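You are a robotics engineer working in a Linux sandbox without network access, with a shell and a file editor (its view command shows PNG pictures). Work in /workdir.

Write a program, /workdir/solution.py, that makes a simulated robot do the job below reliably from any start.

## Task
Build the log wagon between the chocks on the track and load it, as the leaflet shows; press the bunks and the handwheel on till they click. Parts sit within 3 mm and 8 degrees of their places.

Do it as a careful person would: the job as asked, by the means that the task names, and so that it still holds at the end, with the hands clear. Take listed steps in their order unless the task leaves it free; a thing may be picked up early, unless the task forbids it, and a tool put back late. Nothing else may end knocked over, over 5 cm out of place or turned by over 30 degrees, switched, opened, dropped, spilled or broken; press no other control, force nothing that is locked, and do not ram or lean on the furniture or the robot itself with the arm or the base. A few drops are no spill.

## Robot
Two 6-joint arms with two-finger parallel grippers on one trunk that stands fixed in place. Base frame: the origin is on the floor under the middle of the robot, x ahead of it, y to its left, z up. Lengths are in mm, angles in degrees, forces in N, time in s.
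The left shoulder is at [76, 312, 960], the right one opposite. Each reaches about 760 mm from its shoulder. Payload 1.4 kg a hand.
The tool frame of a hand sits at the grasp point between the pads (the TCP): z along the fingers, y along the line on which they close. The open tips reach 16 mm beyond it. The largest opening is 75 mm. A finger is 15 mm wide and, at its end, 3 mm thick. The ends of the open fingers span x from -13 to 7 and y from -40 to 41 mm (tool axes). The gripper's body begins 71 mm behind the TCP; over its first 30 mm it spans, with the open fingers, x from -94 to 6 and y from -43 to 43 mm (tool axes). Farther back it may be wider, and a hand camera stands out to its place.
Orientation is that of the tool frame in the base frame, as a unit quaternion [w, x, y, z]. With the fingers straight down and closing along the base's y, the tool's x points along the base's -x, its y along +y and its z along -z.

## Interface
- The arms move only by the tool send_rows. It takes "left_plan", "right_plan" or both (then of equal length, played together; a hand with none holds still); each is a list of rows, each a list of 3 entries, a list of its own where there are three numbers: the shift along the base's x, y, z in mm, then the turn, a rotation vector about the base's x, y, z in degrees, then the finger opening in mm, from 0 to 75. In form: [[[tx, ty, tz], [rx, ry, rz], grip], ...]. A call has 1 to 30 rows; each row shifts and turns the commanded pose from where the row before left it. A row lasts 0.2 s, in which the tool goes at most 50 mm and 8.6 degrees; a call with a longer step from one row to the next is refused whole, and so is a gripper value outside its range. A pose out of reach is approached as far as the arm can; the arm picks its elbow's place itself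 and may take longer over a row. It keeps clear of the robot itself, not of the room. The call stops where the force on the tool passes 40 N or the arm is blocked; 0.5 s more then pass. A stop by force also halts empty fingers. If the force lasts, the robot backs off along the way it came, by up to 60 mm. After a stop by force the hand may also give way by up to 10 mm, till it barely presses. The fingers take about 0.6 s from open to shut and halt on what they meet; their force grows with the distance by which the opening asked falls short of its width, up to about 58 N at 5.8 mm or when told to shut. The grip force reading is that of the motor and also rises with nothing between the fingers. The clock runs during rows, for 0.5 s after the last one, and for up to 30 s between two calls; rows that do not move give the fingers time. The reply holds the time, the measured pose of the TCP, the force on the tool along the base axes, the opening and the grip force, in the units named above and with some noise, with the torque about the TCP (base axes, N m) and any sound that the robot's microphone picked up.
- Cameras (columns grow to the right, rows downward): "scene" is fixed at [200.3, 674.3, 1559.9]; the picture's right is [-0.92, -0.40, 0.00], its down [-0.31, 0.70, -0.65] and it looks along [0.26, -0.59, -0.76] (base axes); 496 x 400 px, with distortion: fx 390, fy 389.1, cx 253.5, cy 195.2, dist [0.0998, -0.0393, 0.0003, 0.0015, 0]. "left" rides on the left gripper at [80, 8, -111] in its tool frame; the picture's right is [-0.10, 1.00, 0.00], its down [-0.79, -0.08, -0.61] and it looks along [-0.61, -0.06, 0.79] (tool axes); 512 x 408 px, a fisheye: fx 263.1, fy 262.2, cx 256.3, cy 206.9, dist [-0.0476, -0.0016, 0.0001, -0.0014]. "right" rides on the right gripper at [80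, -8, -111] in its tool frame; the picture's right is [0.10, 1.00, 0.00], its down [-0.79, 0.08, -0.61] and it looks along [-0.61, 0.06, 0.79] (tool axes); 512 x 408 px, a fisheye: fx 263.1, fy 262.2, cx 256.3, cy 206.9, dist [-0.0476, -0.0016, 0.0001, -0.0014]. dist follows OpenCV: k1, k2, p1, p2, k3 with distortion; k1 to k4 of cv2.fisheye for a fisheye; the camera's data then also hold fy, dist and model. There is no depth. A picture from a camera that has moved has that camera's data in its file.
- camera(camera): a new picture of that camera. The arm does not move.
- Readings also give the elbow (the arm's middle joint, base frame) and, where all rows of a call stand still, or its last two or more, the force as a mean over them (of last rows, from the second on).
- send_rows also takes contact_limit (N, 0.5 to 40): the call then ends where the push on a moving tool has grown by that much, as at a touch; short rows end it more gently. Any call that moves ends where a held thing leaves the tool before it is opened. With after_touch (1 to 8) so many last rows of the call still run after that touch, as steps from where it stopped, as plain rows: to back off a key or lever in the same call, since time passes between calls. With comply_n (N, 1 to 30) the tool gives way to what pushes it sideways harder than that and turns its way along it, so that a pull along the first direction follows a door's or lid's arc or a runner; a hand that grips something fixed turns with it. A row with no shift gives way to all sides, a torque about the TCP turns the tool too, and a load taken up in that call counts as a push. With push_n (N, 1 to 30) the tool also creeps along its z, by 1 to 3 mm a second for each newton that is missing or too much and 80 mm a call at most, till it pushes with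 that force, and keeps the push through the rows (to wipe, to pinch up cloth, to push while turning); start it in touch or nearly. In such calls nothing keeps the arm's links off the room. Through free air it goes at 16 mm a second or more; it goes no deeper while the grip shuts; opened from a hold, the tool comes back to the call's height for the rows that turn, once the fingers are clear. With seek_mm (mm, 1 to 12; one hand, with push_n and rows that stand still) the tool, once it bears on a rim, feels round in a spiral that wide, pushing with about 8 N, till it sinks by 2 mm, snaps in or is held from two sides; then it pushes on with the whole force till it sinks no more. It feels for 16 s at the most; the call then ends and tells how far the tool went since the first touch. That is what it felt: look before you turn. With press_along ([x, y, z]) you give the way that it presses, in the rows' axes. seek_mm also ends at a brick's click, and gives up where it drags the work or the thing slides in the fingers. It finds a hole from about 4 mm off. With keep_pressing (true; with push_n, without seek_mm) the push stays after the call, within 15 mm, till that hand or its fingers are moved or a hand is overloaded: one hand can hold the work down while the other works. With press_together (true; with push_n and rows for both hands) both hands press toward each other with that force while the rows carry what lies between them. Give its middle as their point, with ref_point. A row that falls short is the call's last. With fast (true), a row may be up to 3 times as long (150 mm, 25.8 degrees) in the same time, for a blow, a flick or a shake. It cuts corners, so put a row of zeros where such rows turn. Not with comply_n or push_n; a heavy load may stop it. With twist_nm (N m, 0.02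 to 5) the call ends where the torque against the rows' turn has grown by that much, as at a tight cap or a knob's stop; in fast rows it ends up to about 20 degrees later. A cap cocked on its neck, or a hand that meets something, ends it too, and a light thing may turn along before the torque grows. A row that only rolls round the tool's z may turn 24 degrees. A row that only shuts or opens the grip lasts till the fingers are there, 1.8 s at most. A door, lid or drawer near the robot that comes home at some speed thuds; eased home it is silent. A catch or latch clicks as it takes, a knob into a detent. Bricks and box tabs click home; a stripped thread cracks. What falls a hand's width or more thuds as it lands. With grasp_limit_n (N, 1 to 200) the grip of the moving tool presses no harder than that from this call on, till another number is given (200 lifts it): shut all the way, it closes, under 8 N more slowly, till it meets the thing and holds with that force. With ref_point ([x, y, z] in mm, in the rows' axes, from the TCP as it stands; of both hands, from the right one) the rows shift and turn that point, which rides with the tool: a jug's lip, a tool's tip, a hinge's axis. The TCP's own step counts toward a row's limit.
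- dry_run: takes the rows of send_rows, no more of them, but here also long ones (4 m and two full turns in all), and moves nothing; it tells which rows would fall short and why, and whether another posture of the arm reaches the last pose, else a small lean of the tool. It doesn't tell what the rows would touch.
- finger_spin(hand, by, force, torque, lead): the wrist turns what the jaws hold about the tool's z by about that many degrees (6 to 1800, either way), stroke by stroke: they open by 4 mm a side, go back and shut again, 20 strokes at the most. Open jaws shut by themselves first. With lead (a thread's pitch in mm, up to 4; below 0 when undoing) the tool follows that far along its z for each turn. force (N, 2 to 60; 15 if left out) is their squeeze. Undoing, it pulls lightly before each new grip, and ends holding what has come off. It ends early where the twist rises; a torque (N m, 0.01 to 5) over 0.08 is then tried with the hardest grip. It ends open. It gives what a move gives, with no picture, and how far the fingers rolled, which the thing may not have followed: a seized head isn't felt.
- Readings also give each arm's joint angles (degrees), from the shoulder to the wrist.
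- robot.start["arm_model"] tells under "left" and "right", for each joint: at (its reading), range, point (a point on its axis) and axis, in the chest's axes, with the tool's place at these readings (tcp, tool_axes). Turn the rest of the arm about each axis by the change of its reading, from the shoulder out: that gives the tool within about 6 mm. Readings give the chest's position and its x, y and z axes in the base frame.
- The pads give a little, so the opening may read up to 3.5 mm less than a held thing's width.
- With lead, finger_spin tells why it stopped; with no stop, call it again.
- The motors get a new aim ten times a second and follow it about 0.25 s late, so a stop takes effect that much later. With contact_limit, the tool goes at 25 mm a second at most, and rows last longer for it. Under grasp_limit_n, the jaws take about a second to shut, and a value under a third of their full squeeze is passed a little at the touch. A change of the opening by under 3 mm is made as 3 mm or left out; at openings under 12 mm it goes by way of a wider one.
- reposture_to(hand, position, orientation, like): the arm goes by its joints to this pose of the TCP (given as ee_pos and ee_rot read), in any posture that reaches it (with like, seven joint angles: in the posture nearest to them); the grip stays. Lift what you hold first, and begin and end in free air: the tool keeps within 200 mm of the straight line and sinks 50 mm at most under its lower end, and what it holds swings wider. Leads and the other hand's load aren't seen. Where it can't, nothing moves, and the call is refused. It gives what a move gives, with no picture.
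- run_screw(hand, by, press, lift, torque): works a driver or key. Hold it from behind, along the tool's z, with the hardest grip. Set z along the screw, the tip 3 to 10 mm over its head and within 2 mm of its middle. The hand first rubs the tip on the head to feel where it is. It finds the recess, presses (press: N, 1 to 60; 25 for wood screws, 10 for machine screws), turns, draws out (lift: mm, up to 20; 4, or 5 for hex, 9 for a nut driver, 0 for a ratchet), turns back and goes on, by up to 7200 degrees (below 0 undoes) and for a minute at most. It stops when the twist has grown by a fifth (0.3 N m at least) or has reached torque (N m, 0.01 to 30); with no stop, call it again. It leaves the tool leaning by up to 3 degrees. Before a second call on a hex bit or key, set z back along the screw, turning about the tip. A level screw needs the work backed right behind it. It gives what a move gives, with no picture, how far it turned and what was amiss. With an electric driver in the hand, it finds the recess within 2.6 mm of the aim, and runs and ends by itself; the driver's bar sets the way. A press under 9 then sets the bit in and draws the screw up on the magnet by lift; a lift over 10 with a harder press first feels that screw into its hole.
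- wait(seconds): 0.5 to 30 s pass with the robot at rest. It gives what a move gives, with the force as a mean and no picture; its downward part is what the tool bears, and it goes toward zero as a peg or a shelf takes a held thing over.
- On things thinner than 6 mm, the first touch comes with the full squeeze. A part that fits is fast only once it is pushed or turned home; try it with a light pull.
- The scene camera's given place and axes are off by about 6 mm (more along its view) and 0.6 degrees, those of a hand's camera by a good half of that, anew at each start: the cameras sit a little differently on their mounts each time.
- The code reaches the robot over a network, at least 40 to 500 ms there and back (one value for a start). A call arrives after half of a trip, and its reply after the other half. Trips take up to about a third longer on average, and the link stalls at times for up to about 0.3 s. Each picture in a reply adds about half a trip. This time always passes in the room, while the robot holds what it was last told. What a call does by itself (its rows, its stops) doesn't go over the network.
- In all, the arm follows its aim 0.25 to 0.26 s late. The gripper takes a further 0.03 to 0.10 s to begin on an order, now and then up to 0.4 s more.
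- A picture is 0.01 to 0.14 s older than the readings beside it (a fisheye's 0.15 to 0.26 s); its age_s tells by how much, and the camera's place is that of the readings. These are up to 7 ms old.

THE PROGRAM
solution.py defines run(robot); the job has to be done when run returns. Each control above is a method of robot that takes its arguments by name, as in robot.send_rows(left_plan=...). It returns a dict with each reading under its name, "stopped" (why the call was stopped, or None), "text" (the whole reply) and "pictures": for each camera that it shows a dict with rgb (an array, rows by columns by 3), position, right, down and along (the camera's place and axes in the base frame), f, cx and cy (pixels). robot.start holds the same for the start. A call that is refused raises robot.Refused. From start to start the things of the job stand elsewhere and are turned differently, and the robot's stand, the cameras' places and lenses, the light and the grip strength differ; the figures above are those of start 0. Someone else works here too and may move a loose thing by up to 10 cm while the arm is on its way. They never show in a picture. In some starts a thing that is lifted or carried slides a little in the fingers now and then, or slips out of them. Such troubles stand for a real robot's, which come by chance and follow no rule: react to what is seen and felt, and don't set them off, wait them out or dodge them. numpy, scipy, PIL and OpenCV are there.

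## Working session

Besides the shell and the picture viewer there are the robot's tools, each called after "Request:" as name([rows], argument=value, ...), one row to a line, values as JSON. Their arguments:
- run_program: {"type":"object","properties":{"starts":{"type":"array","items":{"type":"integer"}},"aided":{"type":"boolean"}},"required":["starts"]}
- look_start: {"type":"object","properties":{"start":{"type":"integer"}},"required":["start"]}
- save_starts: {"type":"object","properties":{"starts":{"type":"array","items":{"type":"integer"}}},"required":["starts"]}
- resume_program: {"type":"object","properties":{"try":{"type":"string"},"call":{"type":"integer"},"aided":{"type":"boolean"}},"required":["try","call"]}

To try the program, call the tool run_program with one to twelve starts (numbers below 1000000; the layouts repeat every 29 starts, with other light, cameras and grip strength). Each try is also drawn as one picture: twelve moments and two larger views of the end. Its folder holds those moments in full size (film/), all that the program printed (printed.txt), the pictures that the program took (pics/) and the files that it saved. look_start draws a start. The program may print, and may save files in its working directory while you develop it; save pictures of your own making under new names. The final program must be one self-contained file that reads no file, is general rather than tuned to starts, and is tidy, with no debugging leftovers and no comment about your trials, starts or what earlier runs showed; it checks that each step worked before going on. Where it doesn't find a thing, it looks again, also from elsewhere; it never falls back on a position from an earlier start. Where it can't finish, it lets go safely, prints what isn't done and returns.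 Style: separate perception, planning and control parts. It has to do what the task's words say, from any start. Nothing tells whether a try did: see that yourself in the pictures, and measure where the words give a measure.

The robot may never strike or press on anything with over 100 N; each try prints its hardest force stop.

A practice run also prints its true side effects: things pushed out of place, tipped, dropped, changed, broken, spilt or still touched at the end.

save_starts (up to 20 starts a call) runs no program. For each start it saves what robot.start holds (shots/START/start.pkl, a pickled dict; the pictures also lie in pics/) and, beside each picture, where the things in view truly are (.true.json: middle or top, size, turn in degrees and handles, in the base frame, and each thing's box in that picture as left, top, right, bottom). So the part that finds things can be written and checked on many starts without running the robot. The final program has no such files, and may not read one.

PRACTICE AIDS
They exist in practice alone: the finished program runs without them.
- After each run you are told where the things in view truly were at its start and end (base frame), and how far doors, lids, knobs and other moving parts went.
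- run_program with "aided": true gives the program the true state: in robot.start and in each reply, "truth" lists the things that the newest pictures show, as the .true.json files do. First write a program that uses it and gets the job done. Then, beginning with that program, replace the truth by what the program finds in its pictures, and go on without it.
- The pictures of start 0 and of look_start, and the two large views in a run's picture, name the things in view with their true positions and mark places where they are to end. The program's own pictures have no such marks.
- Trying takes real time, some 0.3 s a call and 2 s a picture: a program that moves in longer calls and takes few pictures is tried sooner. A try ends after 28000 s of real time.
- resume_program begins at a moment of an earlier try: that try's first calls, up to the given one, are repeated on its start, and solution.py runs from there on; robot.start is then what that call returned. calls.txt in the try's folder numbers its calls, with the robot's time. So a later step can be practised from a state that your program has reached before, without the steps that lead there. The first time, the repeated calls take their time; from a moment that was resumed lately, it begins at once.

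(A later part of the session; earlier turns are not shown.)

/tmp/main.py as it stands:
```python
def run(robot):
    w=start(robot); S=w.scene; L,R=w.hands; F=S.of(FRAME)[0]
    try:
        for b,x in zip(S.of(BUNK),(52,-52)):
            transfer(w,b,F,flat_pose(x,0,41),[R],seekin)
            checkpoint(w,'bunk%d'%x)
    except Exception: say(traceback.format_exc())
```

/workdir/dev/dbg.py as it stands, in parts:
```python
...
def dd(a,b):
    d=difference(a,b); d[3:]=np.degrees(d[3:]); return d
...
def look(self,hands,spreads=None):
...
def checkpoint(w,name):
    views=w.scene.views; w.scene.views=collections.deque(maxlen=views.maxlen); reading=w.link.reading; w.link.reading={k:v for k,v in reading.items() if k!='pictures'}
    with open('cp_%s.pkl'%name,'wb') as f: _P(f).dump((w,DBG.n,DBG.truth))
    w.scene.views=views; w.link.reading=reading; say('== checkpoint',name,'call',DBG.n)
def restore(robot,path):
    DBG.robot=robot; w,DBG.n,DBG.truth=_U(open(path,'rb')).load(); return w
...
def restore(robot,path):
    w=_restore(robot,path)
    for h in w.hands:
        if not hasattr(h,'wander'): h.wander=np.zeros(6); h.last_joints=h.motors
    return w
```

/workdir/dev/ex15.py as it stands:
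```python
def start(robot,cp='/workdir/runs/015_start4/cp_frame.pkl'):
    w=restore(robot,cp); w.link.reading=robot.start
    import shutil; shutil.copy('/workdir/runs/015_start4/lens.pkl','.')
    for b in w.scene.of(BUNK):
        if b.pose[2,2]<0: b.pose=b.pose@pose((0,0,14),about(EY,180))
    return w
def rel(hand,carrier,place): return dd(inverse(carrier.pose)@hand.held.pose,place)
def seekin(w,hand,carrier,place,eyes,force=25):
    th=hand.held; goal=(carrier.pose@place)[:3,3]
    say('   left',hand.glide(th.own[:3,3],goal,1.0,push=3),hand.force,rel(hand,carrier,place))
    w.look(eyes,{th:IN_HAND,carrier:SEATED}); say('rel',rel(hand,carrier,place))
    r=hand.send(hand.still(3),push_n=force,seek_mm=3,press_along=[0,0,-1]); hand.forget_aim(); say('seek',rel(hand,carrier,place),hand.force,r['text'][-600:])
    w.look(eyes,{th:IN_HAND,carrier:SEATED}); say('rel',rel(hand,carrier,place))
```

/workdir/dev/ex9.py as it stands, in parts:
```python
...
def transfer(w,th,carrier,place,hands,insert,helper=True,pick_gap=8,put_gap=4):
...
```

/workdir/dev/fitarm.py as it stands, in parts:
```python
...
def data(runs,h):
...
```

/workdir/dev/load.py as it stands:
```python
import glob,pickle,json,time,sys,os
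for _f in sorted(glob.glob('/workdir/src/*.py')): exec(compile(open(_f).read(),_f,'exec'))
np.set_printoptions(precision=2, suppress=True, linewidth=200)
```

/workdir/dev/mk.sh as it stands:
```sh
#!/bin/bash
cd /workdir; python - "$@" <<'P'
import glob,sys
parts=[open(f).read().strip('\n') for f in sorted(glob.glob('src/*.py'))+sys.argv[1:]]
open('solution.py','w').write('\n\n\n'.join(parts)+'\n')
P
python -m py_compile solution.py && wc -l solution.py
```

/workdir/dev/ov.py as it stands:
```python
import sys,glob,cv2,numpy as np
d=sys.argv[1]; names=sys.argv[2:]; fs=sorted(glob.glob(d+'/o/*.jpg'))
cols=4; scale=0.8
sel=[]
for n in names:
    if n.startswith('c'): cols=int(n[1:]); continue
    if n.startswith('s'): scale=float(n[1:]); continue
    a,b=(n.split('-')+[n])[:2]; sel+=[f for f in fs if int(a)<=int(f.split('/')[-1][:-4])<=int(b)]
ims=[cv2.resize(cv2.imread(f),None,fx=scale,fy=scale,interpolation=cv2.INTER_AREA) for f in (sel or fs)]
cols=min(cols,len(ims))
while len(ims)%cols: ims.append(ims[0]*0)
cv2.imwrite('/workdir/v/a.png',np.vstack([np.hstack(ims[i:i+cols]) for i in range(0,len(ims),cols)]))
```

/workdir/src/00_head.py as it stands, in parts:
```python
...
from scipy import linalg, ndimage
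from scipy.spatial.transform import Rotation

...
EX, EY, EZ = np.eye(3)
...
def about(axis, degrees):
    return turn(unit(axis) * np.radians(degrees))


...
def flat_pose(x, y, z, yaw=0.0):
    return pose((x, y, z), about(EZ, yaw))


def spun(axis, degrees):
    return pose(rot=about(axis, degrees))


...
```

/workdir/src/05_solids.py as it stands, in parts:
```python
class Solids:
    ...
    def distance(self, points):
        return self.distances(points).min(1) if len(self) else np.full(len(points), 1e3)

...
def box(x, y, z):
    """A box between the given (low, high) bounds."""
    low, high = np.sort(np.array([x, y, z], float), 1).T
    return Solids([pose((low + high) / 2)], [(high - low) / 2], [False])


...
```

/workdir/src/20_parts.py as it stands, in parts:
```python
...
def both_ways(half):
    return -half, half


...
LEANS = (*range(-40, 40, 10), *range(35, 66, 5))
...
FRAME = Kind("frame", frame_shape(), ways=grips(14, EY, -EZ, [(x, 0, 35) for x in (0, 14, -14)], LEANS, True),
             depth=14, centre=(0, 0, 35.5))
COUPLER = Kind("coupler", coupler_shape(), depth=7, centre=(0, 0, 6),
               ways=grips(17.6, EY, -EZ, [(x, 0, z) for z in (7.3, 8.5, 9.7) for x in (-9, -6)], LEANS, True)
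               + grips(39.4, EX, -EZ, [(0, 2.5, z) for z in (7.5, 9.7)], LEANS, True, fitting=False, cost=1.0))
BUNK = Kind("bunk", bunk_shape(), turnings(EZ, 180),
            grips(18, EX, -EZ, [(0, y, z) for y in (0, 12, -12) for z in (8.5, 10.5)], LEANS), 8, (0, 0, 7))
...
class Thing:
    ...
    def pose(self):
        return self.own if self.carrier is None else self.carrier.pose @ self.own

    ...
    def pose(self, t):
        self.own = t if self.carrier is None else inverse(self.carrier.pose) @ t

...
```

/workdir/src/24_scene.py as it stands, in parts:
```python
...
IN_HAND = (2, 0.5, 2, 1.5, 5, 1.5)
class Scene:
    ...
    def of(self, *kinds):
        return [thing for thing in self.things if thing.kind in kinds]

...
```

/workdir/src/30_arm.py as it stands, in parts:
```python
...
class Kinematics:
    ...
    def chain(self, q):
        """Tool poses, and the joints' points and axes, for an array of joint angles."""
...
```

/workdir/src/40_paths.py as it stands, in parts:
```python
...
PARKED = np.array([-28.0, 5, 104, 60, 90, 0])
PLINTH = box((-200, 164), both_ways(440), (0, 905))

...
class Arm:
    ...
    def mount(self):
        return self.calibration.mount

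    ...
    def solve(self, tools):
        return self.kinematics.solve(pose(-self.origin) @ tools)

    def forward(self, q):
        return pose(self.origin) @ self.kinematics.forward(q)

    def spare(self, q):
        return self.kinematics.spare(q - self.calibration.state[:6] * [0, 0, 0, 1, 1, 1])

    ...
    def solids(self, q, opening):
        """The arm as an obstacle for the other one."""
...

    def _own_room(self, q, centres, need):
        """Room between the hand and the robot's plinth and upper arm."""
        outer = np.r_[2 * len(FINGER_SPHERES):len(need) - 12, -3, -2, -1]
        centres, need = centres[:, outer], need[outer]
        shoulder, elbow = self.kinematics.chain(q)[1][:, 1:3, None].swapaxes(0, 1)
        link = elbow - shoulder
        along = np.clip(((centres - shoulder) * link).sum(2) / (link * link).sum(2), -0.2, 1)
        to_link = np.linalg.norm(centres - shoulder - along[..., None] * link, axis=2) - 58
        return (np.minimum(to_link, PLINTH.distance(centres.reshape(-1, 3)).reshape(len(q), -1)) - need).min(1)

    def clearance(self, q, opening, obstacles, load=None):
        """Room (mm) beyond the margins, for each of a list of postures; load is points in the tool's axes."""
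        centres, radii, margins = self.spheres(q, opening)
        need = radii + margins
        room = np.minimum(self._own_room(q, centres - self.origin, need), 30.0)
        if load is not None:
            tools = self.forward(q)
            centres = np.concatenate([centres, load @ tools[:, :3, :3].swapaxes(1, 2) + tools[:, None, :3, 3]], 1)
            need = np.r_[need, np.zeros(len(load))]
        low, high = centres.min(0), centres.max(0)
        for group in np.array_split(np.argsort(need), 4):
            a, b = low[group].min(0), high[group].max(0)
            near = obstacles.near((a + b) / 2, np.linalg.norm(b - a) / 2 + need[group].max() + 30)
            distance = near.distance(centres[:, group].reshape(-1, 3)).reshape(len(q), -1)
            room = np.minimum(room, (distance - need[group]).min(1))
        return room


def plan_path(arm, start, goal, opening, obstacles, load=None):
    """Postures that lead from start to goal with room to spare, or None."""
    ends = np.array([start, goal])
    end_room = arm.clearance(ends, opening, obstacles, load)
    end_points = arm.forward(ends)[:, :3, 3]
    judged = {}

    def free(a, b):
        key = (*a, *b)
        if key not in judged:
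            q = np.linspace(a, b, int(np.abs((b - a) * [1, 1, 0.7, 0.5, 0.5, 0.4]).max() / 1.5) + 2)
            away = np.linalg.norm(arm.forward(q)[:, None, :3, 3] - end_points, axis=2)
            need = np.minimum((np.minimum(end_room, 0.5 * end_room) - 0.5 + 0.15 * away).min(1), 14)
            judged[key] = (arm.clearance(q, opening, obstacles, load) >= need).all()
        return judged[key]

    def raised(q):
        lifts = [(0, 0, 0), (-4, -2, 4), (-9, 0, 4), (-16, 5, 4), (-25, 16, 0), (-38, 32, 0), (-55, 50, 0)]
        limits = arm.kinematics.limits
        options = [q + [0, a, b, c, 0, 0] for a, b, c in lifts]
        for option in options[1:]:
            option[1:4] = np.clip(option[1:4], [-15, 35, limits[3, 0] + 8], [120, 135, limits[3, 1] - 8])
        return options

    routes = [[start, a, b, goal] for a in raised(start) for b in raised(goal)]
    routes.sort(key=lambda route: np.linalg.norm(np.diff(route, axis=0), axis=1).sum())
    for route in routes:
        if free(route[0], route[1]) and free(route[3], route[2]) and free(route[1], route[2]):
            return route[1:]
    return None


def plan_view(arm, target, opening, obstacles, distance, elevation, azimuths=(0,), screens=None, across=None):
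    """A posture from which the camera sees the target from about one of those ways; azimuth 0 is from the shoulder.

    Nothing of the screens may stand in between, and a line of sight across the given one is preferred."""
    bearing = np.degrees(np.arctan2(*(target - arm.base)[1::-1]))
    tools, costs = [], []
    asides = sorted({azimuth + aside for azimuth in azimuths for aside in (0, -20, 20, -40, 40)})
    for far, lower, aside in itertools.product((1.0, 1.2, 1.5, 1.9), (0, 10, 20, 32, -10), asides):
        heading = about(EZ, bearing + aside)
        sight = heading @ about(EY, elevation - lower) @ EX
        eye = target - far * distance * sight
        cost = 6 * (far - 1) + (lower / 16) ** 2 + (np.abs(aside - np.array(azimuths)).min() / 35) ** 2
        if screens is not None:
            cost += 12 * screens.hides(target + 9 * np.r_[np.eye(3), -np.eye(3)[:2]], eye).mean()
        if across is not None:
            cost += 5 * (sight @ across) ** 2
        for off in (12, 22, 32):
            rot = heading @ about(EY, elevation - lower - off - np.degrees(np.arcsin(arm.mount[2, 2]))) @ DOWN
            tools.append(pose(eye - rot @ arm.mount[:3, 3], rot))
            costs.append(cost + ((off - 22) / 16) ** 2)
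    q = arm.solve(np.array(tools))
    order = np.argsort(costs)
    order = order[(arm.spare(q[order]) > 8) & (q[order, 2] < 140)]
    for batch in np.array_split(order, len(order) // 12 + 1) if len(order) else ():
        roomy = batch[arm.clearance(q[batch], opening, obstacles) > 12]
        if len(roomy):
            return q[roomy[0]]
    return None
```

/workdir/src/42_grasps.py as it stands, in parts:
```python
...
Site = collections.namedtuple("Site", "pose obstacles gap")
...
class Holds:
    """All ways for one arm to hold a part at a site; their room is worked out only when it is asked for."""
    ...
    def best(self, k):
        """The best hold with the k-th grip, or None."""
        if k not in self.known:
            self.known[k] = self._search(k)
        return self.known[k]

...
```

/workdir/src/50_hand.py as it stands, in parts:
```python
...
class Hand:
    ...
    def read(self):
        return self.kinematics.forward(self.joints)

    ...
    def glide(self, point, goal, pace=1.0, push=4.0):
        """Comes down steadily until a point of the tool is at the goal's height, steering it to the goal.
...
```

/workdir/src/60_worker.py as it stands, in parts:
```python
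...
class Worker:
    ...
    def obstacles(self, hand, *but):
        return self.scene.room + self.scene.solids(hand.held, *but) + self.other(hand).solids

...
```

```bash
cd /workdir; cat > dev/off.py <<'P'
exec(open('/workdir/dev/data.py').read())
exec(open('/workdir/dev/dbg.py').read())
def say(*a): print(*a)
P
cat > /tmp/a.py <<'P'
exec(open('/workdir/dev/off.py').read())
w=restore(None,'/workdir/runs/015_start4/cp_frame.pkl'); S=w.scene; L,R=w.hands; F=S.of(FRAME)[0]
for b in S.of(BUNK):
    if b.pose[2,2]<0: b.pose=b.pose@pose((0,0,14),about(EY,180))
print(R.arm.origin,L.arm.origin)
for b in S.of(BUNK):
  ob=S.room+S.solids(b)
  for nm,arm,P in(('take',R.arm,b.pose),('R52',R.arm,F.pose@flat_pose(52,0,41)),('R-52',R.arm,F.pose@flat_pose(-52,0,41)),('L52',L.arm,F.pose@flat_pose(52,0,41)),('L-52',L.arm,F.pose@flat_pose(-52,0,41))):
    H=Holds(arm,BUNK,Site(P,ob,4),BUNK.grips)
    for k0 in (0,):
        print(nm,P[:3,3],[ (LEANS[k],round(H.costs[k0+k].min(),1),H.best(k0+k) and round(H.best(k0+k).cost,1)) for k in range(len(LEANS))])
P
python /tmp/a.py | sed 's/np.float64(\([-0-9.inf]*\))/\1/g'
```

```text
[-1.31 -4.32 -2.02] [ 3.92 -3.64 -4.09]
take [ 257.96 -232.52  750.03] [(-40, 0.0, None), (-30, 0.0, 1.0), (-20, 0.0, 0.6), (-10, 0.0, 0.2), (0, 0.0, None), (10, 0.0, None), (20, 0.0, None), (30, 1.0, None), (35, 2.3, None), (40, inf, None), (45, inf, None), (50, inf, None), (55, inf, None), (60, inf, None), (65, inf, None)]
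R52 [422.74  44.89 815.97] [(-40, inf, None), (-30, inf, None), (-20, inf, None), (-10, inf, None), (0, inf, None), (10, 0.0, 0.2), (20, 0.0, 0.5), (30, 0.1, 0.9), (35, 0.1, 1.2), (40, 0.2, 1.4), (45, 0.4, 1.5), (50, 0.5, 1.7), (55, 0.7, 1.8), (60, 0.9, 1.9), (65, 1.1, 2.0)]
R-52 [422.75 148.89 815.95] [(-40, inf, None), (-30, inf, None), (-20, inf, None), (-10, inf, None), (0, inf, None), (10, inf, None), (20, inf, None), (30, inf, None), (35, 1.8, 2.8), (40, 1.2, 2.3), (45, 1.4, 2.6), (50, 1.7, 2.8), (55, 1.9, 3.1), (60, 2.2, 3.2), (65, 2.5, 3.4)]
L52 [422.74  44.89 815.97] [(-40, inf, None), (-30, inf, None), (-20, inf, None), (-10, 1.5, 1.7), (0, 0.0, 0.0), (10, 0.0, 0.2), (20, 0.0, 0.5), (30, 0.0, 0.9), (35, 0.0, 1.0), (40, 0.0, 1.1), (45, 0.0, 1.2), (50, 0.0, 1.2), (55, 0.0, 1.2), (60, 0.1, 1.1), (65, 0.1, 1.0)]
L-52 [422.75 148.89 815.95] [(-40, inf, None), (-30, inf, None), (-20, 2.9, 3.5), (-10, 0.0, 0.2), (0, 0.0, 0.0), (10, 0.0, 0.2), (20, 0.0, 0.5), (30, 0.0, 0.9), (35, 0.0, 1.0), (40, 0.0, 1.1), (45, 0.0, 1.2), (50, 0.0, 1.2), (55, 0.0, 1.1), (60, 0.0, 1.0), (65, 0.0, 0.9)]
take [ 299.03 -292.75  748.4 ] [(-40, 0.9, None), (-30, 0.5, None), (-20, 0.5, 0.5), (-10, 0.5, 0.5), (0, 0.5, 0.5), (10, 0.5, 0.5), (20, 0.5, None), (30, 0.5, None), (35, 1.0, None), (40, 2.1, None), (45, 3.7, None), (50, inf, None), (55, inf, None), (60, inf, None), (65, inf, None)]
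R52 [422.74  44.89 815.97] [(-40, inf, None), (-30, inf, None), (-20, inf, None), (-10, inf, None), (0, inf, None), (10, 0.0, 0.2), (20, 0.0, 0.5), (30, 0.1, 0.9), (35, 0.1, 1.2), (40, 0.2, 1.4), (45, 0.4, 1.5), (50, 0.5, 1.7), (55, 0.7, 1.8), (60, 0.9, 1.9), (65, 1.1, 2.0)]
R-52 [422.75 148.89 815.95] [(-40, inf, None), (-30, inf, None), (-20, inf, None), (-10, inf, None), (0, inf, None), (10, inf, None), (20, inf, None), (30, inf, None), (35, 1.8, 2.8), (40, 1.2, 2.3), (45, 1.4, 2.6), (50, 1.7, 2.8), (55, 1.9, 3.1), (60, 2.2, 3.2), (65, 2.5, 3.4)]
L52 [422.74  44.89 815.97] [(-40, inf, None), (-30, inf, None), (-20, inf, None), (-10, 1.5, 1.7), (0, 0.0, 0.0), (10, 0.0, 0.2), (20, 0.0, 0.5), (30, 0.0, 0.9), (35, 0.0, 1.0), (40, 0.0, 1.1), (45, 0.0, 1.2), (50, 0.0, 1.2), (55, 0.0, 1.2), (60, 0.1, 1.1), (65, 0.1, 1.0)]
L-52 [422.75 148.89 815.95] [(-40, inf, None), (-30, inf, None), (-20, 2.9, 3.5), (-10, 0.0, 0.2), (0, 0.0, 0.0), (10, 0.0, 0.2), (20, 0.0, 0.5), (30, 0.0, 0.9), (35, 0.0, 1.0), (40, 0.0, 1.1), (45, 0.0, 1.2), (50, 0.0, 1.2), (55, 0.0, 1.1), (60, 0.0, 1.0), (65, 0.0, 0.9)]
```

```bash
cd /workdir; python - <<'P'
s=open('src/40_paths.py').read()
i=s.index('    def _own_room'); j=s.index('    def clearance(self, q')
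s=s[:i]+'''    def own_room(self, q):
        """Room between the hand and the robot's plinth and upper arm, which the robot judges by its readings."""
        tool, points, axes = self.kinematics.chain(q - self.calibration.state[:6])
        hand = np.array([(-44, 0, -110, 37), (-44, 0, -160, 37), (-80, 0, -102, 23), (0, 0, -20, 45), (0, 0, -70, 40),
                         (*self.mount[:3, 3] - 12 * self.mount[:3, 2], 19)])
        centres = hand[:, :3] @ tool[:, :3, :3].swapaxes(1, 2) + tool[:, None, :3, 3]
        centres = np.concatenate([centres, points[:, 3:5], (points[:, 4] - 30 * axes[:, 4])[:, None]], 1)
        shoulder, link = points[:, 1:2], points[:, 2:3] - points[:, 1:2]
        along = np.clip(((centres - shoulder) * link).sum(2) / (link * link).sum(2), -0.2, 1)
        to_link = np.linalg.norm(centres - shoulder - along[..., None] * link, axis=2) - 58
        to_plinth = PLINTH.distance(centres.reshape(-1, 3)).reshape(len(q), -1)
        return (np.minimum(to_link, to_plinth) - np.r_[hand[:, 3], 52, 44, 44]).min(1)

'''+s[j:]
s=s.replace("room = np.minimum(self._own_room(q, centres - self.origin, need), 30.0)","room = np.minimum(self.own_room(q), 30.0)")
s=s.replace("PLINTH = box((-200, 164), both_ways(440), (0, 905))","PLINTH = box((-200, 163), both_ways(440), (0, 905))")
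open('src/40_paths.py','w').write(s)
P
python /tmp/a.py | sed 's/np.float64(\([-0-9.inf]*\))/\1/g' | grep take
sed -i 's/for b,x in zip(S.of(BUNK),(52,-52))/for b,x in zip(S.of(BUNK)[1:],(52,-52))/' /tmp/main.py; dev/mk.sh dev/dbg.py dev/surv.py dev/ex9.py dev/ex15.py /tmp/main.py
```

```text
take [ 257.96 -232.52  750.03] [(-40, 0.0, None), (-30, 0.0, 1.0), (-20, 0.0, 0.6), (-10, 0.0, 0.2), (0, 0.0, None), (10, 0.0, None), (20, 0.0, None), (30, 1.0, None), (35, 2.3, None), (40, inf, None), (45, inf, None), (50, inf, None), (55, inf, None), (60, inf, None), (65, inf, None)]
take [ 299.03 -292.75  748.4 ] [(-40, 0.9, None), (-30, 0.5, None), (-20, 0.5, 0.5), (-10, 0.5, 0.5), (0, 0.5, 0.5), (10, 0.5, 0.5), (20, 0.5, None), (30, 0.5, None), (35, 1.0, None), (40, 2.1, None), (45, 3.7, None), (50, inf, None), (55, inf, None), (60, inf, None), (65, inf, None)]
1995 solution.py
```

Request:
resume_program(try="015_start4", call=236)

```text
start 4: the program ran to its end; ended at 438 s after 54 calls; force stops 0; side effects: none; picture: runs/029_start4/film.png
truly, at the start (base frame, mm): wheelset middle [292.0, -56.0, 764.0], turned 33.0 degrees; wheelset middle [310.0, -160.0, 768.0], turned -88.0 degrees; wagon frame middle [401.0, 402.0, 785.0], turned -5.0 degrees; knuckle coupler middle [426.0, 312.0, 756.0], turned -95.0 degrees; knuckle coupler middle [490.0, 286.0, 756.0], turned -42.0 degrees; stake middle [272.0, 325.0, 783.0], turned -95.0 degrees; stake middle [309.0, 321.0, 783.0], turned -95.0 degrees; stake middle [346.0, 318.0, 783.0], turned -95.0 degrees; stake middle [383.0, 315.0, 783.0], turned -95.0 degrees; log middle [506.0, -169.0, 765.0], turned -88.0 degrees; log middle [450.0, -170.0, 765.0], turned -88.0 degrees; log middle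 [394.0, -172.0, 765.0], turned -88.0 degrees; log bunk middle [272.0, -230.0, 757.0], turned 98.0 degrees; log bunk middle [313.0, -292.0, 755.0], turned 78.0 degrees; brake handwheel middle [627.0, 332.0, 748.0], turned -155.0 degrees; chocked track middle [435.0, 100.0, 758.0], turned -90.0 degrees
truly, at the end (base frame, mm): wheelset middle [435.0, 152.0, 784.0], turned -90.0 degrees; wheelset middle [436.0, 48.0, 784.0], turned -90.0 degrees; wagon frame middle [436.0, 100.0, 810.0], turned -90.0 degrees; knuckle coupler middle [426.0, 312.0, 756.0], turned -95.0 degrees; knuckle coupler middle [490.0, 286.0, 756.0], turned -42.0 degrees; stake middle [272.0, 325.0, 783.0], turned -95.0 degrees; stake middle [309.0, 321.0, 783.0], turned -95.0 degrees; stake middle [346.0, 318.0, 783.0], turned -95.0 degrees; stake middle [383.0, 315.0, 783.0], turned -95.0 degrees; log middle [506.0, -169.0, 765.0], turned -88.0 degrees; log middle [450.0, -170.0, 765.0], turned -88.0 degrees; log middle [394.0, -172.0, 765.0], turned -88.0 degrees; log bunk middle [272.0, -230.0, 757.0], turned 98.0 degrees; log bunk middle [437.0, 48.0, 823.0], turned 90.0 degrees; brake handwheel middle [627.0, 332.0, 748.0], turned -155.0 degrees; chocked track middle [435.0, 100.0, 758.0], turned -90.0 degrees
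```

```bash
cd /workdir; cat runs/029_start4/log.txt | cut -c1-300
```

```text
[236 0s] TRANSFER bunk right cost 0.65 [ 0.15  0.23 -0.96] [ 0.18 -0.   -0.98]
[240 1s]   look 240 right share 0.94 innov [-0.02 -1.    0.93  0.   -0.22 -0.16] doubt 0.24
[240 1s]       bunk 0.86/114 own moved [ 0.11 -0.12 -0.23  1.45 -0.41 -0.25] at [ 299.14 -292.86  748.18]
[243 1s]   look 243 right share 0.91 innov [ 0.13  0.48 -0.04 -0.   -0.12  0.14] doubt 0.22
[243 1s]       bunk 0.85/114 own moved [ 0.02  0.39  0.05  1.42 -0.15 -0.05] at [ 299.16 -292.48  748.22]
[250 1s]   look 250 right share 0.96 innov [-0.09 -0.71 -0.3   0.04  0.05 -0.13] doubt 0.22
[250 1s]       bunk 0.84/88 own moved [-1.24  0.32  0.73  0.47 -0.64 -0.24] at [ 301.23 -293.24  773.02]
[250 1s] held 17.2
[254 3s]   look 253 right share 0.93 innov [-2.87  0.42 -0.99 -0.15  0.01  0.15] doubt 0.25
[254 3s]   look 254 left share 0.87 innov [ 0.08 -0.93  0.42  0.38 -0.25 -0.22] doubt 0.52
[254 3s]       bunk 0.81/88 0.74/100 own moved [ 0.57 -0.21 -0.86  0.1   0.31  0.07] at [421.84  45.01 841.68]
[254 3s]       frame 0.80/688 0.78/580 own moved [ 0.14 -0.57 -0.29 -0.44 -0.03 -0.03] at [422.51  96.82 774.65]
[257 4s]   look 256 right share 0.92 innov [ 1.67 -1.49  0.11 -0.01 -0.05 -0.29] doubt 0.22
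[257 4s]   look 257 left share 0.89 innov [-0.25  0.   -0.23  0.01 -0.01 -0.01] doubt 0.43
[257 4s]       bunk 0.82/88 0.71/91 own moved [ 0.06 -0.   -0.06 -0.04  0.06 -0.01] at [424.26  44.68 831.18]
[257 4s]       frame 0.80/680 0.79/550 own moved [-0.04 -0.02  0.07  0.07 -0.01  0.01] at [422.44  96.94 774.69]
[266 5s]   look 265 right share 0.92 innov [ 0.03 -0.5  -0.77  0.02  0.1   0.01] doubt 0.22
[266 5s]   look 266 left share 0.87 innov [-0.14 -0.08  0.13  0.03  0.02 -0.06] doubt 0.41
[266 5s]       bunk 0.80/88 0.73/96 own moved [-0.43  0.05  0.67  0.09 -0.3  -0.05] at [423.17  46.41 831.14]
[266 5s]       frame 0.82/686 0.78/554 own moved [ 0.03  0.03  0.02 -0.05  0.01 -0.02] at [422.46  96.92 774.7 ]
[274 5s] align (np.float64(0.5358592648256914), np.float64(0.5165223903248838))
[281 5s]    left 3.320127180699046 [-6.  -4.6 -1.5] [-0.43  0.77  3.32  0.73  0.06  0.25]
[283 6s]   look 282 right share 0.90 innov [ 0.53  0.87  2.03  0.15 -0.12 -0.  ] doubt 0.22
[283 6s]   look 283 left share 0.87 innov [-0.23 -0.23  0.13  0.   -0.03 -0.07] doubt 0.40
[283 6s]       bunk 0.85/88 0.79/101 own moved [ 0.4  -0.11 -0.6   0.18  0.32  0.03] at [423.2   46.2  821.62]
[283 6s]       frame 0.84/668 0.81/528 own moved [-1.12  0.52 -0.06  0.01 -0.02  0.31] at [422.98  98.04 774.62]
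[283 6s] rel [-0.1   0.06  5.93  0.52  0.06 -0.13]
[284 6s]    >> send_rows {'push_n': 25, 'seek_mm': 3, 'press_along': [0, 0, -1]} stopped in row 3 (right hand): it sank and bears again, or is held from two sides; the commanded pose is now the measured one right joints allow a turn about the tool's z of: [70.0, -50.0] / the right tool went since th
[284 6s] seek [ 0.44 -0.84 -0.83  0.25  0.   -0.08] [-2.7 -2.6  6. ] .7, -2.6, 6.0]
right_mean force: [0.06, 0.08, 10.02]
right_torque: [-0.05, -0.07, -0.01]
right_opening: 17.2
right_finger_force: 51.1
right_joint angles: [42.7, 62.9, 0.0, 40.3, 66.7, 97.1, 42.2]
right_elbow: [247.0, -127.1, 1079.8]
right joints allow a turn about the tool's z of: [70.0, -50.0]
the right tool went since the first touch: [0.5, -0.5, -1.1]
chest position: [-0.0, 0.2, 960.2]
chest axes: [[1.0, 0.0, 0.0001], [0.0, 1.0, 0.0], [-0.0001, 0.0, 1.0]]
heard: snap
stopped in row 3 (right hand): it sank and bears again, or is held from two sides; the commanded pose is now the measured one
[286 7s]   look 285 right share 0.90 innov [ 0.72 -0.39  1.08  0.12 -0.09 -0.04] doubt 0.21
[286 7s]   look 286 left share 0.88 innov [-0.02 -0.04  0.22 -0.01 -0.03 -0.02] doubt 0.40
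[286 7s]       bunk 0.84/88 0.69/83 own moved [ 0.14 -0.13 -0.12  0.54  0.7  -0.02] at [422.9   45.18 816.03]
[286 7s]       frame 0.83/653 0.81/524 own moved [ 0.61  0.12 -0.01 -0.05  0.13 -0.09] at [423.05  97.43 774.58]
[286 7s] rel [ 0.22 -0.28  0.5  -0.31 -0.54 -0.11]
[286 7s] before release [ 0.22 -0.28  0.5  -0.31 -0.54 -0.11]
[290 8s]   look 289 right share 0.94 innov [-0.37 -0.71 -1.21 -0.08  0.07 -0.01] doubt 0.23
[290 8s]   look 290 left share 0.88 innov [ 0.23  0.14  0.02  0.06 -0.01  0.05] doubt 0.40
[290 8s]       bunk 0.86/114 0.67/105 own moved [ 0.12  0.08 -0.03  0.11 -0.61  0.05] at [423.    45.   816.07]
[290 8s]       frame 0.82/678 0.82/547 own moved [ 0.09  0.02  0.03  0.03 -0.02  0.  ] at [423.08  97.36 774.62]
[290 8s] RESULT bunk [ 0.35 -0.2   0.47 -0.2  -1.15 -0.07] [52.35 -0.2  41.47]
[290 8s] == checkpoint bunk52 call 290
```

```bash
cd /workdir; cat >> dev/ex15.py <<'P'
def gentle(w,hand,carrier,place,eyes):
    th=hand.held; goal=(carrier.pose@place)[:3,3]
    for dz in (3.5,0):
        say('   left',hand.glide(th.own[:3,3],goal+dz*EZ,0.8,push=3),hand.force,rel(hand,carrier,place))
        w.look(eyes,{th:IN_HAND,carrier:(1,1,1,0.5,3,1)}); r=rel(hand,carrier,place); say('rel',r,'frame',dd(carrier.pose,S0))
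        if r[2]>5.5: break
P
cat > /tmp/main.py <<'P'
def run(robot):
    global S0
    w=start(robot); S=w.scene; L,R=w.hands; F=S.of(FRAME)[0]; S0=F.pose
    try:
        for b,s in zip(S.of(COUPLER),(180,0)):
            transfer(w,b,F,spun(EZ,s)@flat_pose(125.3,0,22),[L],gentle)
            checkpoint(w,'c%d'%s)
    except Exception: say(traceback.format_exc())
P
dev/mk.sh dev/dbg.py dev/surv.py dev/ex9.py dev/ex15.py /tmp/main.py
```

```text
2002 solution.py
```

Request:
resume_program(try="015_start4", call=236)

```text
start 4: the program ran to its end; ended at 357 s after 0 calls; force stops 0; side effects: none; picture: runs/030_start4/film.png
truly, at the start (base frame, mm): wheelset middle [292.0, -56.0, 764.0], turned 33.0 degrees; wheelset middle [310.0, -160.0, 768.0], turned -88.0 degrees; wagon frame middle [401.0, 402.0, 785.0], turned -5.0 degrees; knuckle coupler middle [426.0, 312.0, 756.0], turned -95.0 degrees; knuckle coupler middle [490.0, 286.0, 756.0], turned -42.0 degrees; stake middle [272.0, 325.0, 783.0], turned -95.0 degrees; stake middle [309.0, 321.0, 783.0], turned -95.0 degrees; stake middle [346.0, 318.0, 783.0], turned -95.0 degrees; stake middle [383.0, 315.0, 783.0], turned -95.0 degrees; log middle [506.0, -169.0, 765.0], turned -88.0 degrees; log middle [450.0, -170.0, 765.0], turned -88.0 degrees; log middle [394.0, -172.0, 765.0], turned -88.0 degrees; log bunk middle [272.0, -230.0, 757.0], turned 98.0 degrees; log bunk middle [313.0, -292.0, 755.0], turned 78.0 degrees; brake handwheel middle [627.0, 332.0, 748.0], turned -155.0 degrees; chocked track middle [435.0, 100.0, 758.0], turned -90.0 degrees
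truly, at the end (base frame, mm): wheelset middle [435.0, 152.0, 784.0], turned -90.0 degrees; wheelset middle [435.0, 48.0, 784.0], turned -90.0 degrees; wagon frame middle [436.0, 100.0, 810.0], turned -90.0 degrees; knuckle coupler middle [426.0, 312.0, 756.0], turned -95.0 degrees; knuckle coupler middle [490.0, 286.0, 756.0], turned -42.0 degrees; stake middle [272.0, 325.0, 783.0], turned -95.0 degrees; stake middle [309.0, 321.0, 783.0], turned -95.0 degrees; stake middle [346.0, 318.0, 783.0], turned -95.0 degrees; stake middle [383.0, 315.0, 783.0], turned -95.0 degrees; log middle [506.0, -169.0, 765.0], turned -88.0 degrees; log middle [450.0, -170.0, 765.0], turned -88.0 degrees; log middle [394.0, -172.0, 765.0], turned -88.0 degrees; log bunk middle [272.0, -230.0, 757.0], turned 98.0 degrees; log bunk middle [313.0, -292.0, 755.0], turned 78.0 degrees; brake handwheel middle [627.0, 332.0, 748.0], turned -155.0 degrees; chocked track middle [435.0, 100.0, 758.0], turned -90.0 degrees
```

```bash
cd /workdir; cat runs/030_start4/log.txt | cut -c1-200;  python dev/ov.py runs/030_start4 s0.55 c6
```

```text
[236 0s] TRANSFER coupler left cost 0.48 [ 0.    0.01 -1.  ] [ 0.01 -0.   -1.  ]
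[236 1s] Traceback (most recent call last):
  File "solution.py", line 2000, in run
    transfer(w,b,F,spun(EZ,s)@flat_pose(125.3,0,22),[L],gentle)
    ~~~~~~~~^^^^^^^^^^^^^^^^^^^^^^^^^^^^^^^^^^^^^^^^^^^^^^^^^^^
  File "solution.py", line 1960, in transfer
    hand,tr=fetch(w,th,carrier,place,hands,pick_gap,put_gap)
            ~~~~~^^^^^^^^^^^^^^^^^^^^^^^^^^^^^^^^^^^^^^^^^^^
  File "solution.py", line 1957, in fetch
    w.park(w.other(hand)); w.take(hand,th,tr.take); say('held',hand.opening)
    ~~~~~~^^^^^^^^^^^^^^^
  File "solution.py", line 1784, in park
    self.go(hand, PARKED)
    ~~~~~~~^^^^^^^^^^^^^^
  File "solution.py", line 1778, in go
    raise Trouble(f"no free way for the {hand.side} arm")
<run_path>.Trouble: no free way for the right arm
Traceback (most recent call last):
  File "/workdir/dev/ov.py", line 11, in <module>
    while len(ims)%cols: ims.append(ims[0]*0)
          ~~~~~~~~^~~~~
ZeroDivisionError: integer modulo by zero
```

```bash
cd /workdir; cat > /tmp/a.py <<'P'
exec(open('/workdir/dev/off.py').read())
w=restore(None,'/workdir/runs/015_start4/cp_frame.pkl'); S=w.scene; L,R=w.hands; F=S.of(FRAME)[0]
q=np.linspace(R.posture,PARKED,12); print(q); print(R.arm.own_room(q)); print(R.arm.clearance(q,75,w.obstacles(R)))
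print(R.arm.forward(PARKED))
P
python /tmp/a.py
```

```text
[[ 66.79  34.57 107.    -2.58 137.38  39.76]
 [ 58.17  31.88 106.73   3.11 133.07  36.15]
 [ 49.55  29.2  106.46   8.8  128.77  32.53]
 [ 40.94  26.51 106.18  14.49 124.46  28.92]
 [ 32.32  23.82 105.91  20.18 120.15  25.3 ]
 [ 23.7   21.13 105.64  25.87 115.84  21.69]
 [ 15.09  18.44 105.37  31.56 111.54  18.07]
 [  6.47  15.75 105.09  37.25 107.23  14.46]
 [ -2.15  13.07 104.82  42.93 102.92  10.84]
 [-10.77  10.38 104.55  48.62  98.61   7.23]
 [-19.38   7.69 104.27  54.31  94.31   3.61]
 [-28.     5.   104.    60.    90.     0.  ]]
[ 16.42  59.56  94.5  120.74 138.07 142.09 142.12 142.15 133.49 115.52  99.34  84.97]
[ 16.42 -21.47 -27.06   3.96  30.    30.    30.    30.    30.    30.    30.    30.  ]
[[  -0.87    0.47    0.17  321.04]
 [   0.46    0.88   -0.09 -443.27]
 [  -0.19   -0.     -0.98  953.92]
 [   0.      0.      0.      1.  ]]
```

```bash
cd /workdir; python - <<'P'
s=open('src/40_paths.py').read()
s=s.replace("room = np.minimum(self.own_room(q), 30.0)","room = self.own_room(q)\n        room[room >= 0] = 30.0")
s=s.replace("PLINTH = box((-200, 163), both_ways(440), (0, 905))","PLINTH = box((-200, 166), both_ways(440), (0, 908))")
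i=s.index('def plan_path'); j=s.index('def plan_view')
s=s[:i]+'''def plan_path(arm, start, goal, opening, obstacles, load=None):
    """Postures that lead from start to goal with room to spare, or None."""
    ends, sway = np.array([start, goal]), np.array([1, 1, 0.7, 0.5, 0.5, 0.4])
    end_room = arm.clearance(ends, opening, obstacles, load)
    end_tools = arm.forward(ends)

    def roomy(q):
        away = np.linalg.norm(arm.forward(q)[:, None, :3, 3] - end_tools[:, :3, 3], axis=2)
        need = np.minimum((np.minimum(end_room, 0.5 * end_room) - 0.5 + 0.15 * away).min(1), 14)
        return arm.clearance(q, opening, obstacles, load) >= need

    def free(a, b):
        q = np.linspace(a, b, int(np.abs((b - a) * sway).max() / 1.5) + 2)
        return all(roomy(part).all() for part in (q[::5], q))

    if free(start, goal):
        return [goal]
    lifts = np.pad([(-4, -2, 4), (-9, 0, 4), (-16, 5, 4), (-25, 16, 0), (-38, 32, 0), (-55, 50, 0)], ((0, 0), (1, 2)))
    nodes = np.concatenate([*ends[:, None] + lifts, *(arm.solve(pose(height * EZ) @ end_tools) for height in (25, 60, 120))])
    scatter = np.random.default_rng(0).normal(size=(160, 6)) * np.linspace(4, 22, 160)[:, None] / sway
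    for vias in nodes, np.concatenate([nodes, np.resize(np.r_[ends, ends, nodes[4:8]], scatter.shape) + scatter]):
        vias = vias[(arm.spare(vias) > -3) & (vias[:, 2] < 150)]
        route = shortest_route(np.concatenate([ends, vias[roomy(vias)] if len(vias) else vias]), sway, free)
        if route is not None:
            return route
    return None


def shortest_route(nodes, scale, free):
    """The nodes after the first on the shortest free way to the second, or None; legs are judged only when needed."""
    lengths = np.linalg.norm((nodes[:, None] - nodes) * scale, axis=2) + 3
    judged = {}
    for _ in range(300):
        before = csgraph.dijkstra(lengths, indices=1, return_predecessors=True)[1]
        if before[0] < 0:
            break
        route = [0]
        while route[-1] != 1:
            route.append(before[route[-1]])
        for a, b in zip(route, route[1:]):
            if (a, b) not in judged:
                judged[a, b] = judged[b, a] = free(nodes[a], nodes[b])
            if not judged[a, b]:
                lengths[a, b] = lengths[b, a] = 0
                break
        else:
            return list(nodes[route[1:]])
    return None


'''+s[j:]
open('src/40_paths.py','w').write(s)
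s=open('src/00_head.py').read()
s=s.replace("from scipy.spatial.transform","from scipy.sparse import csgraph\nfrom scipy.spatial.transform")
open('src/00_head.py','w').write(s)
P
cat >> /tmp/a.py <<'P'
t=time.time(); print(plan_path(R.arm,R.posture,PARKED,75,w.obstacles(R)),time.time()-t)
P
python /tmp/a.py | tail -2;  dev/mk.sh dev/dbg.py dev/surv.py dev/ex9.py dev/ex15.py /tmp/main.py
```

```text
 [   0.      0.      0.      1.  ]]
[array([ 55.55,  11.35, 137.48,  17.26, 104.68, -21.31]), array([-28.,   5., 104.,  60.,  90.,   0.])] 3.217301607131958
2022 solution.py
```

Request:
resume_program(try="015_start4", call=236)

```text
start 4: the program ran to its end; ended at 547 s after 135 calls; force stops 0; side effects: none; picture: runs/031_start4/film.png
truly, at the start (base frame, mm): wheelset middle [292.0, -56.0, 764.0], turned 33.0 degrees; wheelset middle [310.0, -160.0, 768.0], turned -88.0 degrees; wagon frame middle [401.0, 402.0, 785.0], turned -5.0 degrees; knuckle coupler middle [426.0, 312.0, 756.0], turned -95.0 degrees; knuckle coupler middle [490.0, 286.0, 756.0], turned -42.0 degrees; stake middle [272.0, 325.0, 783.0], turned -95.0 degrees; stake middle [309.0, 321.0, 783.0], turned -95.0 degrees; stake middle [346.0, 318.0, 783.0], turned -95.0 degrees; stake middle [383.0, 315.0, 783.0], turned -95.0 degrees; log middle [506.0, -169.0, 765.0], turned -88.0 degrees; log middle [450.0, -170.0, 765.0], turned -88.0 degrees; log middle [394.0, -172.0, 765.0], turned -88.0 degrees; log bunk middle [272.0, -230.0, 757.0], turned 98.0 degrees; log bunk middle [313.0, -292.0, 755.0], turned 78.0 degrees; brake handwheel middle [627.0, 332.0, 748.0], turned -155.0 degrees; chocked track middle [435.0, 100.0, 758.0], turned -90.0 degrees
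truly, at the end (base frame, mm): wheelset middle [435.0, 152.0, 784.0], turned -90.0 degrees; wheelset middle [436.0, 48.0, 784.0], turned -90.0 degrees; wagon frame middle [436.0, 100.0, 810.0], turned -90.0 degrees; knuckle coupler middle [437.0, -26.0, 804.0], turned -91.0 degrees; knuckle coupler middle [435.0, 226.0, 803.0], turned 90.0 degrees; stake middle [272.0, 325.0, 783.0], turned -95.0 degrees; stake middle [309.0, 321.0, 783.0], turned -95.0 degrees; stake middle [346.0, 318.0, 783.0], turned -95.0 degrees; stake middle [383.0, 315.0, 783.0], turned -95.0 degrees; log middle [506.0, -169.0, 765.0], turned -88.0 degrees; log middle [450.0, -170.0, 765.0], turned -88.0 degrees; log middle [394.0, -172.0, 765.0], turned -88.0 degrees; log bunk middle [272.0, -230.0, 757.0], turned 98.0 degrees; log bunk middle [313.0, -292.0, 755.0], turned 78.0 degrees; brake handwheel middle [627.0, 332.0, 748.0], turned -155.0 degrees; chocked track middle [435.0, 100.0, 758.0], turned -90.0 degrees
```

```bash
cd /workdir; cat runs/031_start4/log.txt | cut -c1-200;  python dev/ov.py runs/031_start4 s0.55 c6
```

```text
[236 0s] TRANSFER coupler left cost 0.48 [ 0.    0.01 -1.  ] [ 0.01 -0.   -1.  ]
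[241 4s]   look 241 left share 0.98 innov [ 0.42  0.38  2.07 -0.21 -0.17  0.32] doubt 0.21
[241 4s]       coupler 0.72/124 own moved [ 0.15  0.1   0.05 -0.24  0.68 -0.88] at [476.04 283.19 750.02]
[244 4s]   look 244 left share 0.97 innov [ 0.1  -1.49 -0.14  0.06 -0.01 -0.21] doubt 0.20
[244 4s]       coupler 0.64/121 own moved [-0.17 -0.09 -0.02 -0.73  0.52 -0.26] at [475.87 283.1  750.  ]
[250 4s]   look 250 left share 0.97 innov [ 0.28  0.16 -1.25  0.05 -0.08  0.03] doubt 0.20
[250 4s]       coupler 0.72/97 own moved [-2.56  0.    2.12 -0.76 -1.43 -0.09] at [476.05 281.14 769.96]
[250 4s] held 17.4
[255 6s]   look 254 left share 0.96 innov [ 1.54 -1.05  1.44 -0.56 -0.54  0.06] doubt 0.24
[255 6s]   look 255 right share 0.84 innov [-0.1   0.45 -1.29 -0.48 -0.29  0.4 ] doubt 0.30
[255 6s]       coupler 0.67/98 0.58/71 own moved [ 0.84 -0.01 -1.3   0.88 -0.23 -0.11] at [424.33 218.98 826.72]
[255 6s]       frame 0.80/278 0.72/201 own moved [-0.06 -0.41 -0.01 -0.27 -0.07 -0.04] at [422.44  96.82 774.9 ]
[258 7s]   look 257 left share 0.96 innov [ 0.17  1.09 -0.01  0.14  0.07  0.03] doubt 0.21
[258 7s]   look 258 right share 0.88 innov [ 0.05 -0.03 -0.01  0.01  0.01  0.01] doubt 0.27
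[258 7s]       coupler 0.68/97 0.63/20 own moved [ 0.93  0.06 -0.76  0.22  1.76  0.07] at [424.37 223.75 811.56]
[258 7s]       frame 0.80/253 0.68/201 own moved [ 0.06 -0.07 -0.05 -0.13 -0.    0.  ] at [422.4   96.81 774.79]
[274 8s]   look 273 left share 0.97 innov [-0.26  0.24 -1.28 -0.    0.16  0.59] doubt 0.21
[274 8s]   look 274 right share 0.88 innov [-0.12  0.1  -0.24  0.01  0.04  0.05] doubt 0.26
[274 8s]       coupler 0.73/81 0.43/5 own moved [-0.3   0.14  0.24 -0.91 -0.55  0.21] at [422.17 222.15 809.13]
[274 8s]       frame 0.82/253 0.68/202 own moved [ 0.13  0.1   0.08 -0.04 -0.05  0.02] at [422.52  96.73 774.82]
[279 8s] align (np.float64(0.055852865709049467), np.float64(1.1896806824484543))
[285 8s]    left -0.38923934253853076 [-0.9  0.7  1.2] [-0.04  0.17  3.11 -1.15  0.69  0.23]
[287 8s]   look 286 left share 0.96 innov [ 0.12 -0.06  0.08  0.    0.   -0.06] doubt 0.21
[287 9s]   look 287 right share 0.89 innov [-0.18 -0.   -0.41 -0.01  0.01  0.03] doubt 0.26
[287 9s]       coupler 0.69/64 0.00/0 own moved [-1.17 -0.02  1.36 -0.33  0.07  0.37] at [422.7  223.22 798.39]
[287 9s]       frame 0.81/248 0.67/201 own moved [-0.06  0.02 -0.06 -0.16 -0.03 -0.11] at [422.51  96.83 774.78]
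[287 9s] rel [-1.03  0.    1.94 -1.32  0.65 -0.11] frame [-0.61 -0.04 -0.18 -0.14  0.58 -0.07]
[290 9s]    left -0.6880207925159993 [1.1 1.3 1.1] [ 0.15 -0.08 -0.57 -1.25  0.81 -0.04]
[292 9s]   look 291 left share 0.96 innov [-0.12  0.92 -0.35  0.1  -0.01  0.01] doubt 0.21
[292 9s]   look 292 right share 0.88 innov [ 0.02  0.09  0.26  0.1  -0.06  0.01] doubt 0.26
[292 9s]       coupler 0.69/61 0.00/0 own moved [-0.69 -0.29  0.61 -0.53 -0.41 -1.11] at [422.76 223.69 794.93]
[292 9s]       frame 0.82/247 0.71/203 own moved [ 0.38  0.16  0.03  0.07 -0.04  0.  ] at [422.65  96.52 774.83]
[292 9s] rel [-1.81 -0.02 -1.47 -1.85  1.37  1.07] frame [-0.47 -0.36 -0.14 -0.18  0.5  -0.06]
[292 9s] before release [-1.81 -0.02 -1.47 -1.85  1.37  1.07]
[301 10s]   look 300 left share 0.95 innov [ 1.01 -0.23  0.9  -0.09 -0.08  0.01] doubt 0.22
[301 10s]   look 301 right share 0.90 innov [-0.09  0.01 -0.31 -0.03 -0.   -0.  ] doubt 0.26
[301 10s]       coupler 0.65/90 0.00/0 own moved [ 1.07 -0.2   0.02  0.41 -2.09  0.3 ] at [422.36 222.65 795.13]
[301 10s]       frame 0.82/260 0.72/205 own moved [-0.02 -0.18 -0.01 -0.03  0.1   0.07] at [422.56  96.57 774.81]
[301 10s] RESULT coupler [-0.74 -0.22 -1.46 -1.46 -0.73  1.34] [-126.04   -0.22   20.54]
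[301 10s] == checkpoint c180 call 301
[301 10s] TRANSFER coupler left cost 1.61 [-0.01 -0.17 -0.99] [-0.   -0.18 -0.98]
[307 11s]   look 307 left share 0.90 innov [ 1.52  0.96  0.86  0.01 -0.37  0.26] doubt 0.31
[307 11s]       coupler 0.72/110 own moved [-0.1   0.18  0.2  -0.12  0.11 -0.77] at [412.35 309.22 749.15]
[310 12s]   look 310 left share 0.89 innov [-0.25 -0.33  0.31  0.15  0.04 -0.18] doubt 0.28
[310 12s]       coupler 0.72/114 own moved [-0.19  0.65  0.69 -0.17  1.24 -0.01] at [412.16 309.87 749.85]
[321 12s]   look 321 left share 0.90 innov [ 0.43  0.07 -0.18  0.07 -0.07  0.04] doubt 0.26
[321 12s]       coupler 0.58/99 own moved [-0.6  -0.09  1.49 -0.4   2.49  1.68] at [414.64 308.99 770.42]
[321 12s] held 17.2
[325 13s]   look 324 left share 0.97 innov [ 0.07  1.46 -2.18  1.01 -0.5  -0.17] doubt 0.24
[325 13s]   look 325 right share 0.93 innov [ 0.47  0.64  2.56  0.14 -0.24  0.47] doubt 0.40
[325 13s]       coupler 0.64/100 0.60/111 own moved [ 0.4   0.23 -1.02 -0.68 -2.36 -0.45] at [423.42 -24.8  821.73]
[325 13s]       frame 0.80/302 0.68/645 own moved [ 0.04  0.52 -0.46 -0.09 -0.06 -0.17] at [423.03  96.45 774.34]
[330 14s]   look 329 left share 0.97 innov [ 0.57  0.88 -0.36  0.06 -0.12  0.03] doubt 0.22
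[330 14s]   look 330 right share 0.92 innov [ 0.36 -0.17 -0.32 -0.19  0.12 -0.03] doubt 0.34
[330 14s]       coupler 0.66/87 0.60/102 own moved [ 0.19  0.09 -0.16 -0.62 -0.5   0.21] at [423.78 -28.5  811.41]
[330 14s]       frame 0.76/301 0.67/653 own moved [-0.67 -0.22  3.7  -0.22  4.57 -0.11] at [422.95  97.03 778.18]
[346 15s]   look 345 left share 0.97 innov [-0.71  1.08 -1.34  0.24  0.14  0.08] doubt 0.22
[346 15s]   look 346 right share 0.93 innov [-0.04 -0.31  0.49  0.11 -0.07  0.05] doubt 0.34
[346 16s]       coupler 0.64/81 0.61/105 own moved [ 0.4   0.02 -0.02  0.19  2.24 -0.31] at [421.58 -29.   802.68]
[346 16s]       frame 0.79/274 0.66/598 own moved [-0.84 -0.56 -3.15  0.39 -4.16  0.51] at [422.55  97.81 774.89]
[355 16s]   look 354 left share 0.97 innov [ 0.82  0.12  0.16  0.02 -0.18 -0.04] doubt 0.23
[355 16s]   look 355 right share 0.92 innov [-0.08  0.13 -0.02 -0.05  0.03  0.02] doubt 0.33
[355 16s]       coupler 0.67/84 0.67/96 own moved [-0.19  0.07  0.   -0.21 -0.76  0.08] at [423.72 -27.74 810.98]
[355 16s]       frame 0.80/296 0.67/621 own moved [ 0.1  -0.11 -0.44 -0.13 -0.31 -0.12] at [422.54  97.64 774.41]
[360 17s] align (np.float64(0.7957771442012314), np.float64(0.6843199392429861))
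[365 17s]    left 2.5615284690750286 [-1.5  1.5  1.3] [ 0.39  0.74  6.06  0.64 -0.69 -0.05]
[367 17s]   look 366 left share 0.97 innov [ 0.56 -0.3   0.18  0.07 -0.1   0.03] doubt 0.21
[367 18s]   look 367 right share 0.93 innov [ 0.13  0.2   0.06  0.03 -0.01  0.  ] doubt 0.33
[367 18s]       coupler 0.62/66 0.63/101 own moved [-0.03  0.19  0.15 -0.77 -0.74  0.44] at [424.48 -28.37 802.59]
[367 18s]       frame 0.81/299 0.66/583 own moved [ 0.14  0.21 -0.1  -0.07  0.01 -0.01] at [422.8   97.43 774.3 ]
[367 18s] rel [ 0.51  1.26  6.23  1.65 -1.37 -0.29] frame [-0.31  0.55 -0.67 -0.02  0.67  0.16]
[367 18s] before release [ 0.51  1.26  6.23  1.65 -1.37 -0.29]
[371 18s]   look 370 left share 0.97 innov [-0.27  0.06 -1.11  0.14  0.07 -0.02] doubt 0.23
[371 18s]   look 371 right share 0.93 innov [ 0.08  0.04 -0.03  0.   -0.01  0.01] doubt 0.33
[371 18s]       coupler 0.60/86 0.37/129 own moved [-4.45 -0.87 -1.94 -2.57 -0.13  0.05] at [423.69 -24.   800.8 ]
[371 18s]       frame 0.82/287 0.69/665 own moved [ 0.08 -0.06  0.02 -0.09 -0.09  0.05] at [422.77  97.31 774.26]
[371 18s] RESULT coupler [-3.94  0.39  4.29 -0.92 -1.5  -0.21] [121.36   0.39  26.29]
[371 18s] == checkpoint c0 call 371
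```

```bash
cd /workdir; python dev/ov.py runs/031_start4 257-301 329-371 s0.55 c5
```

```text
(no output)
```

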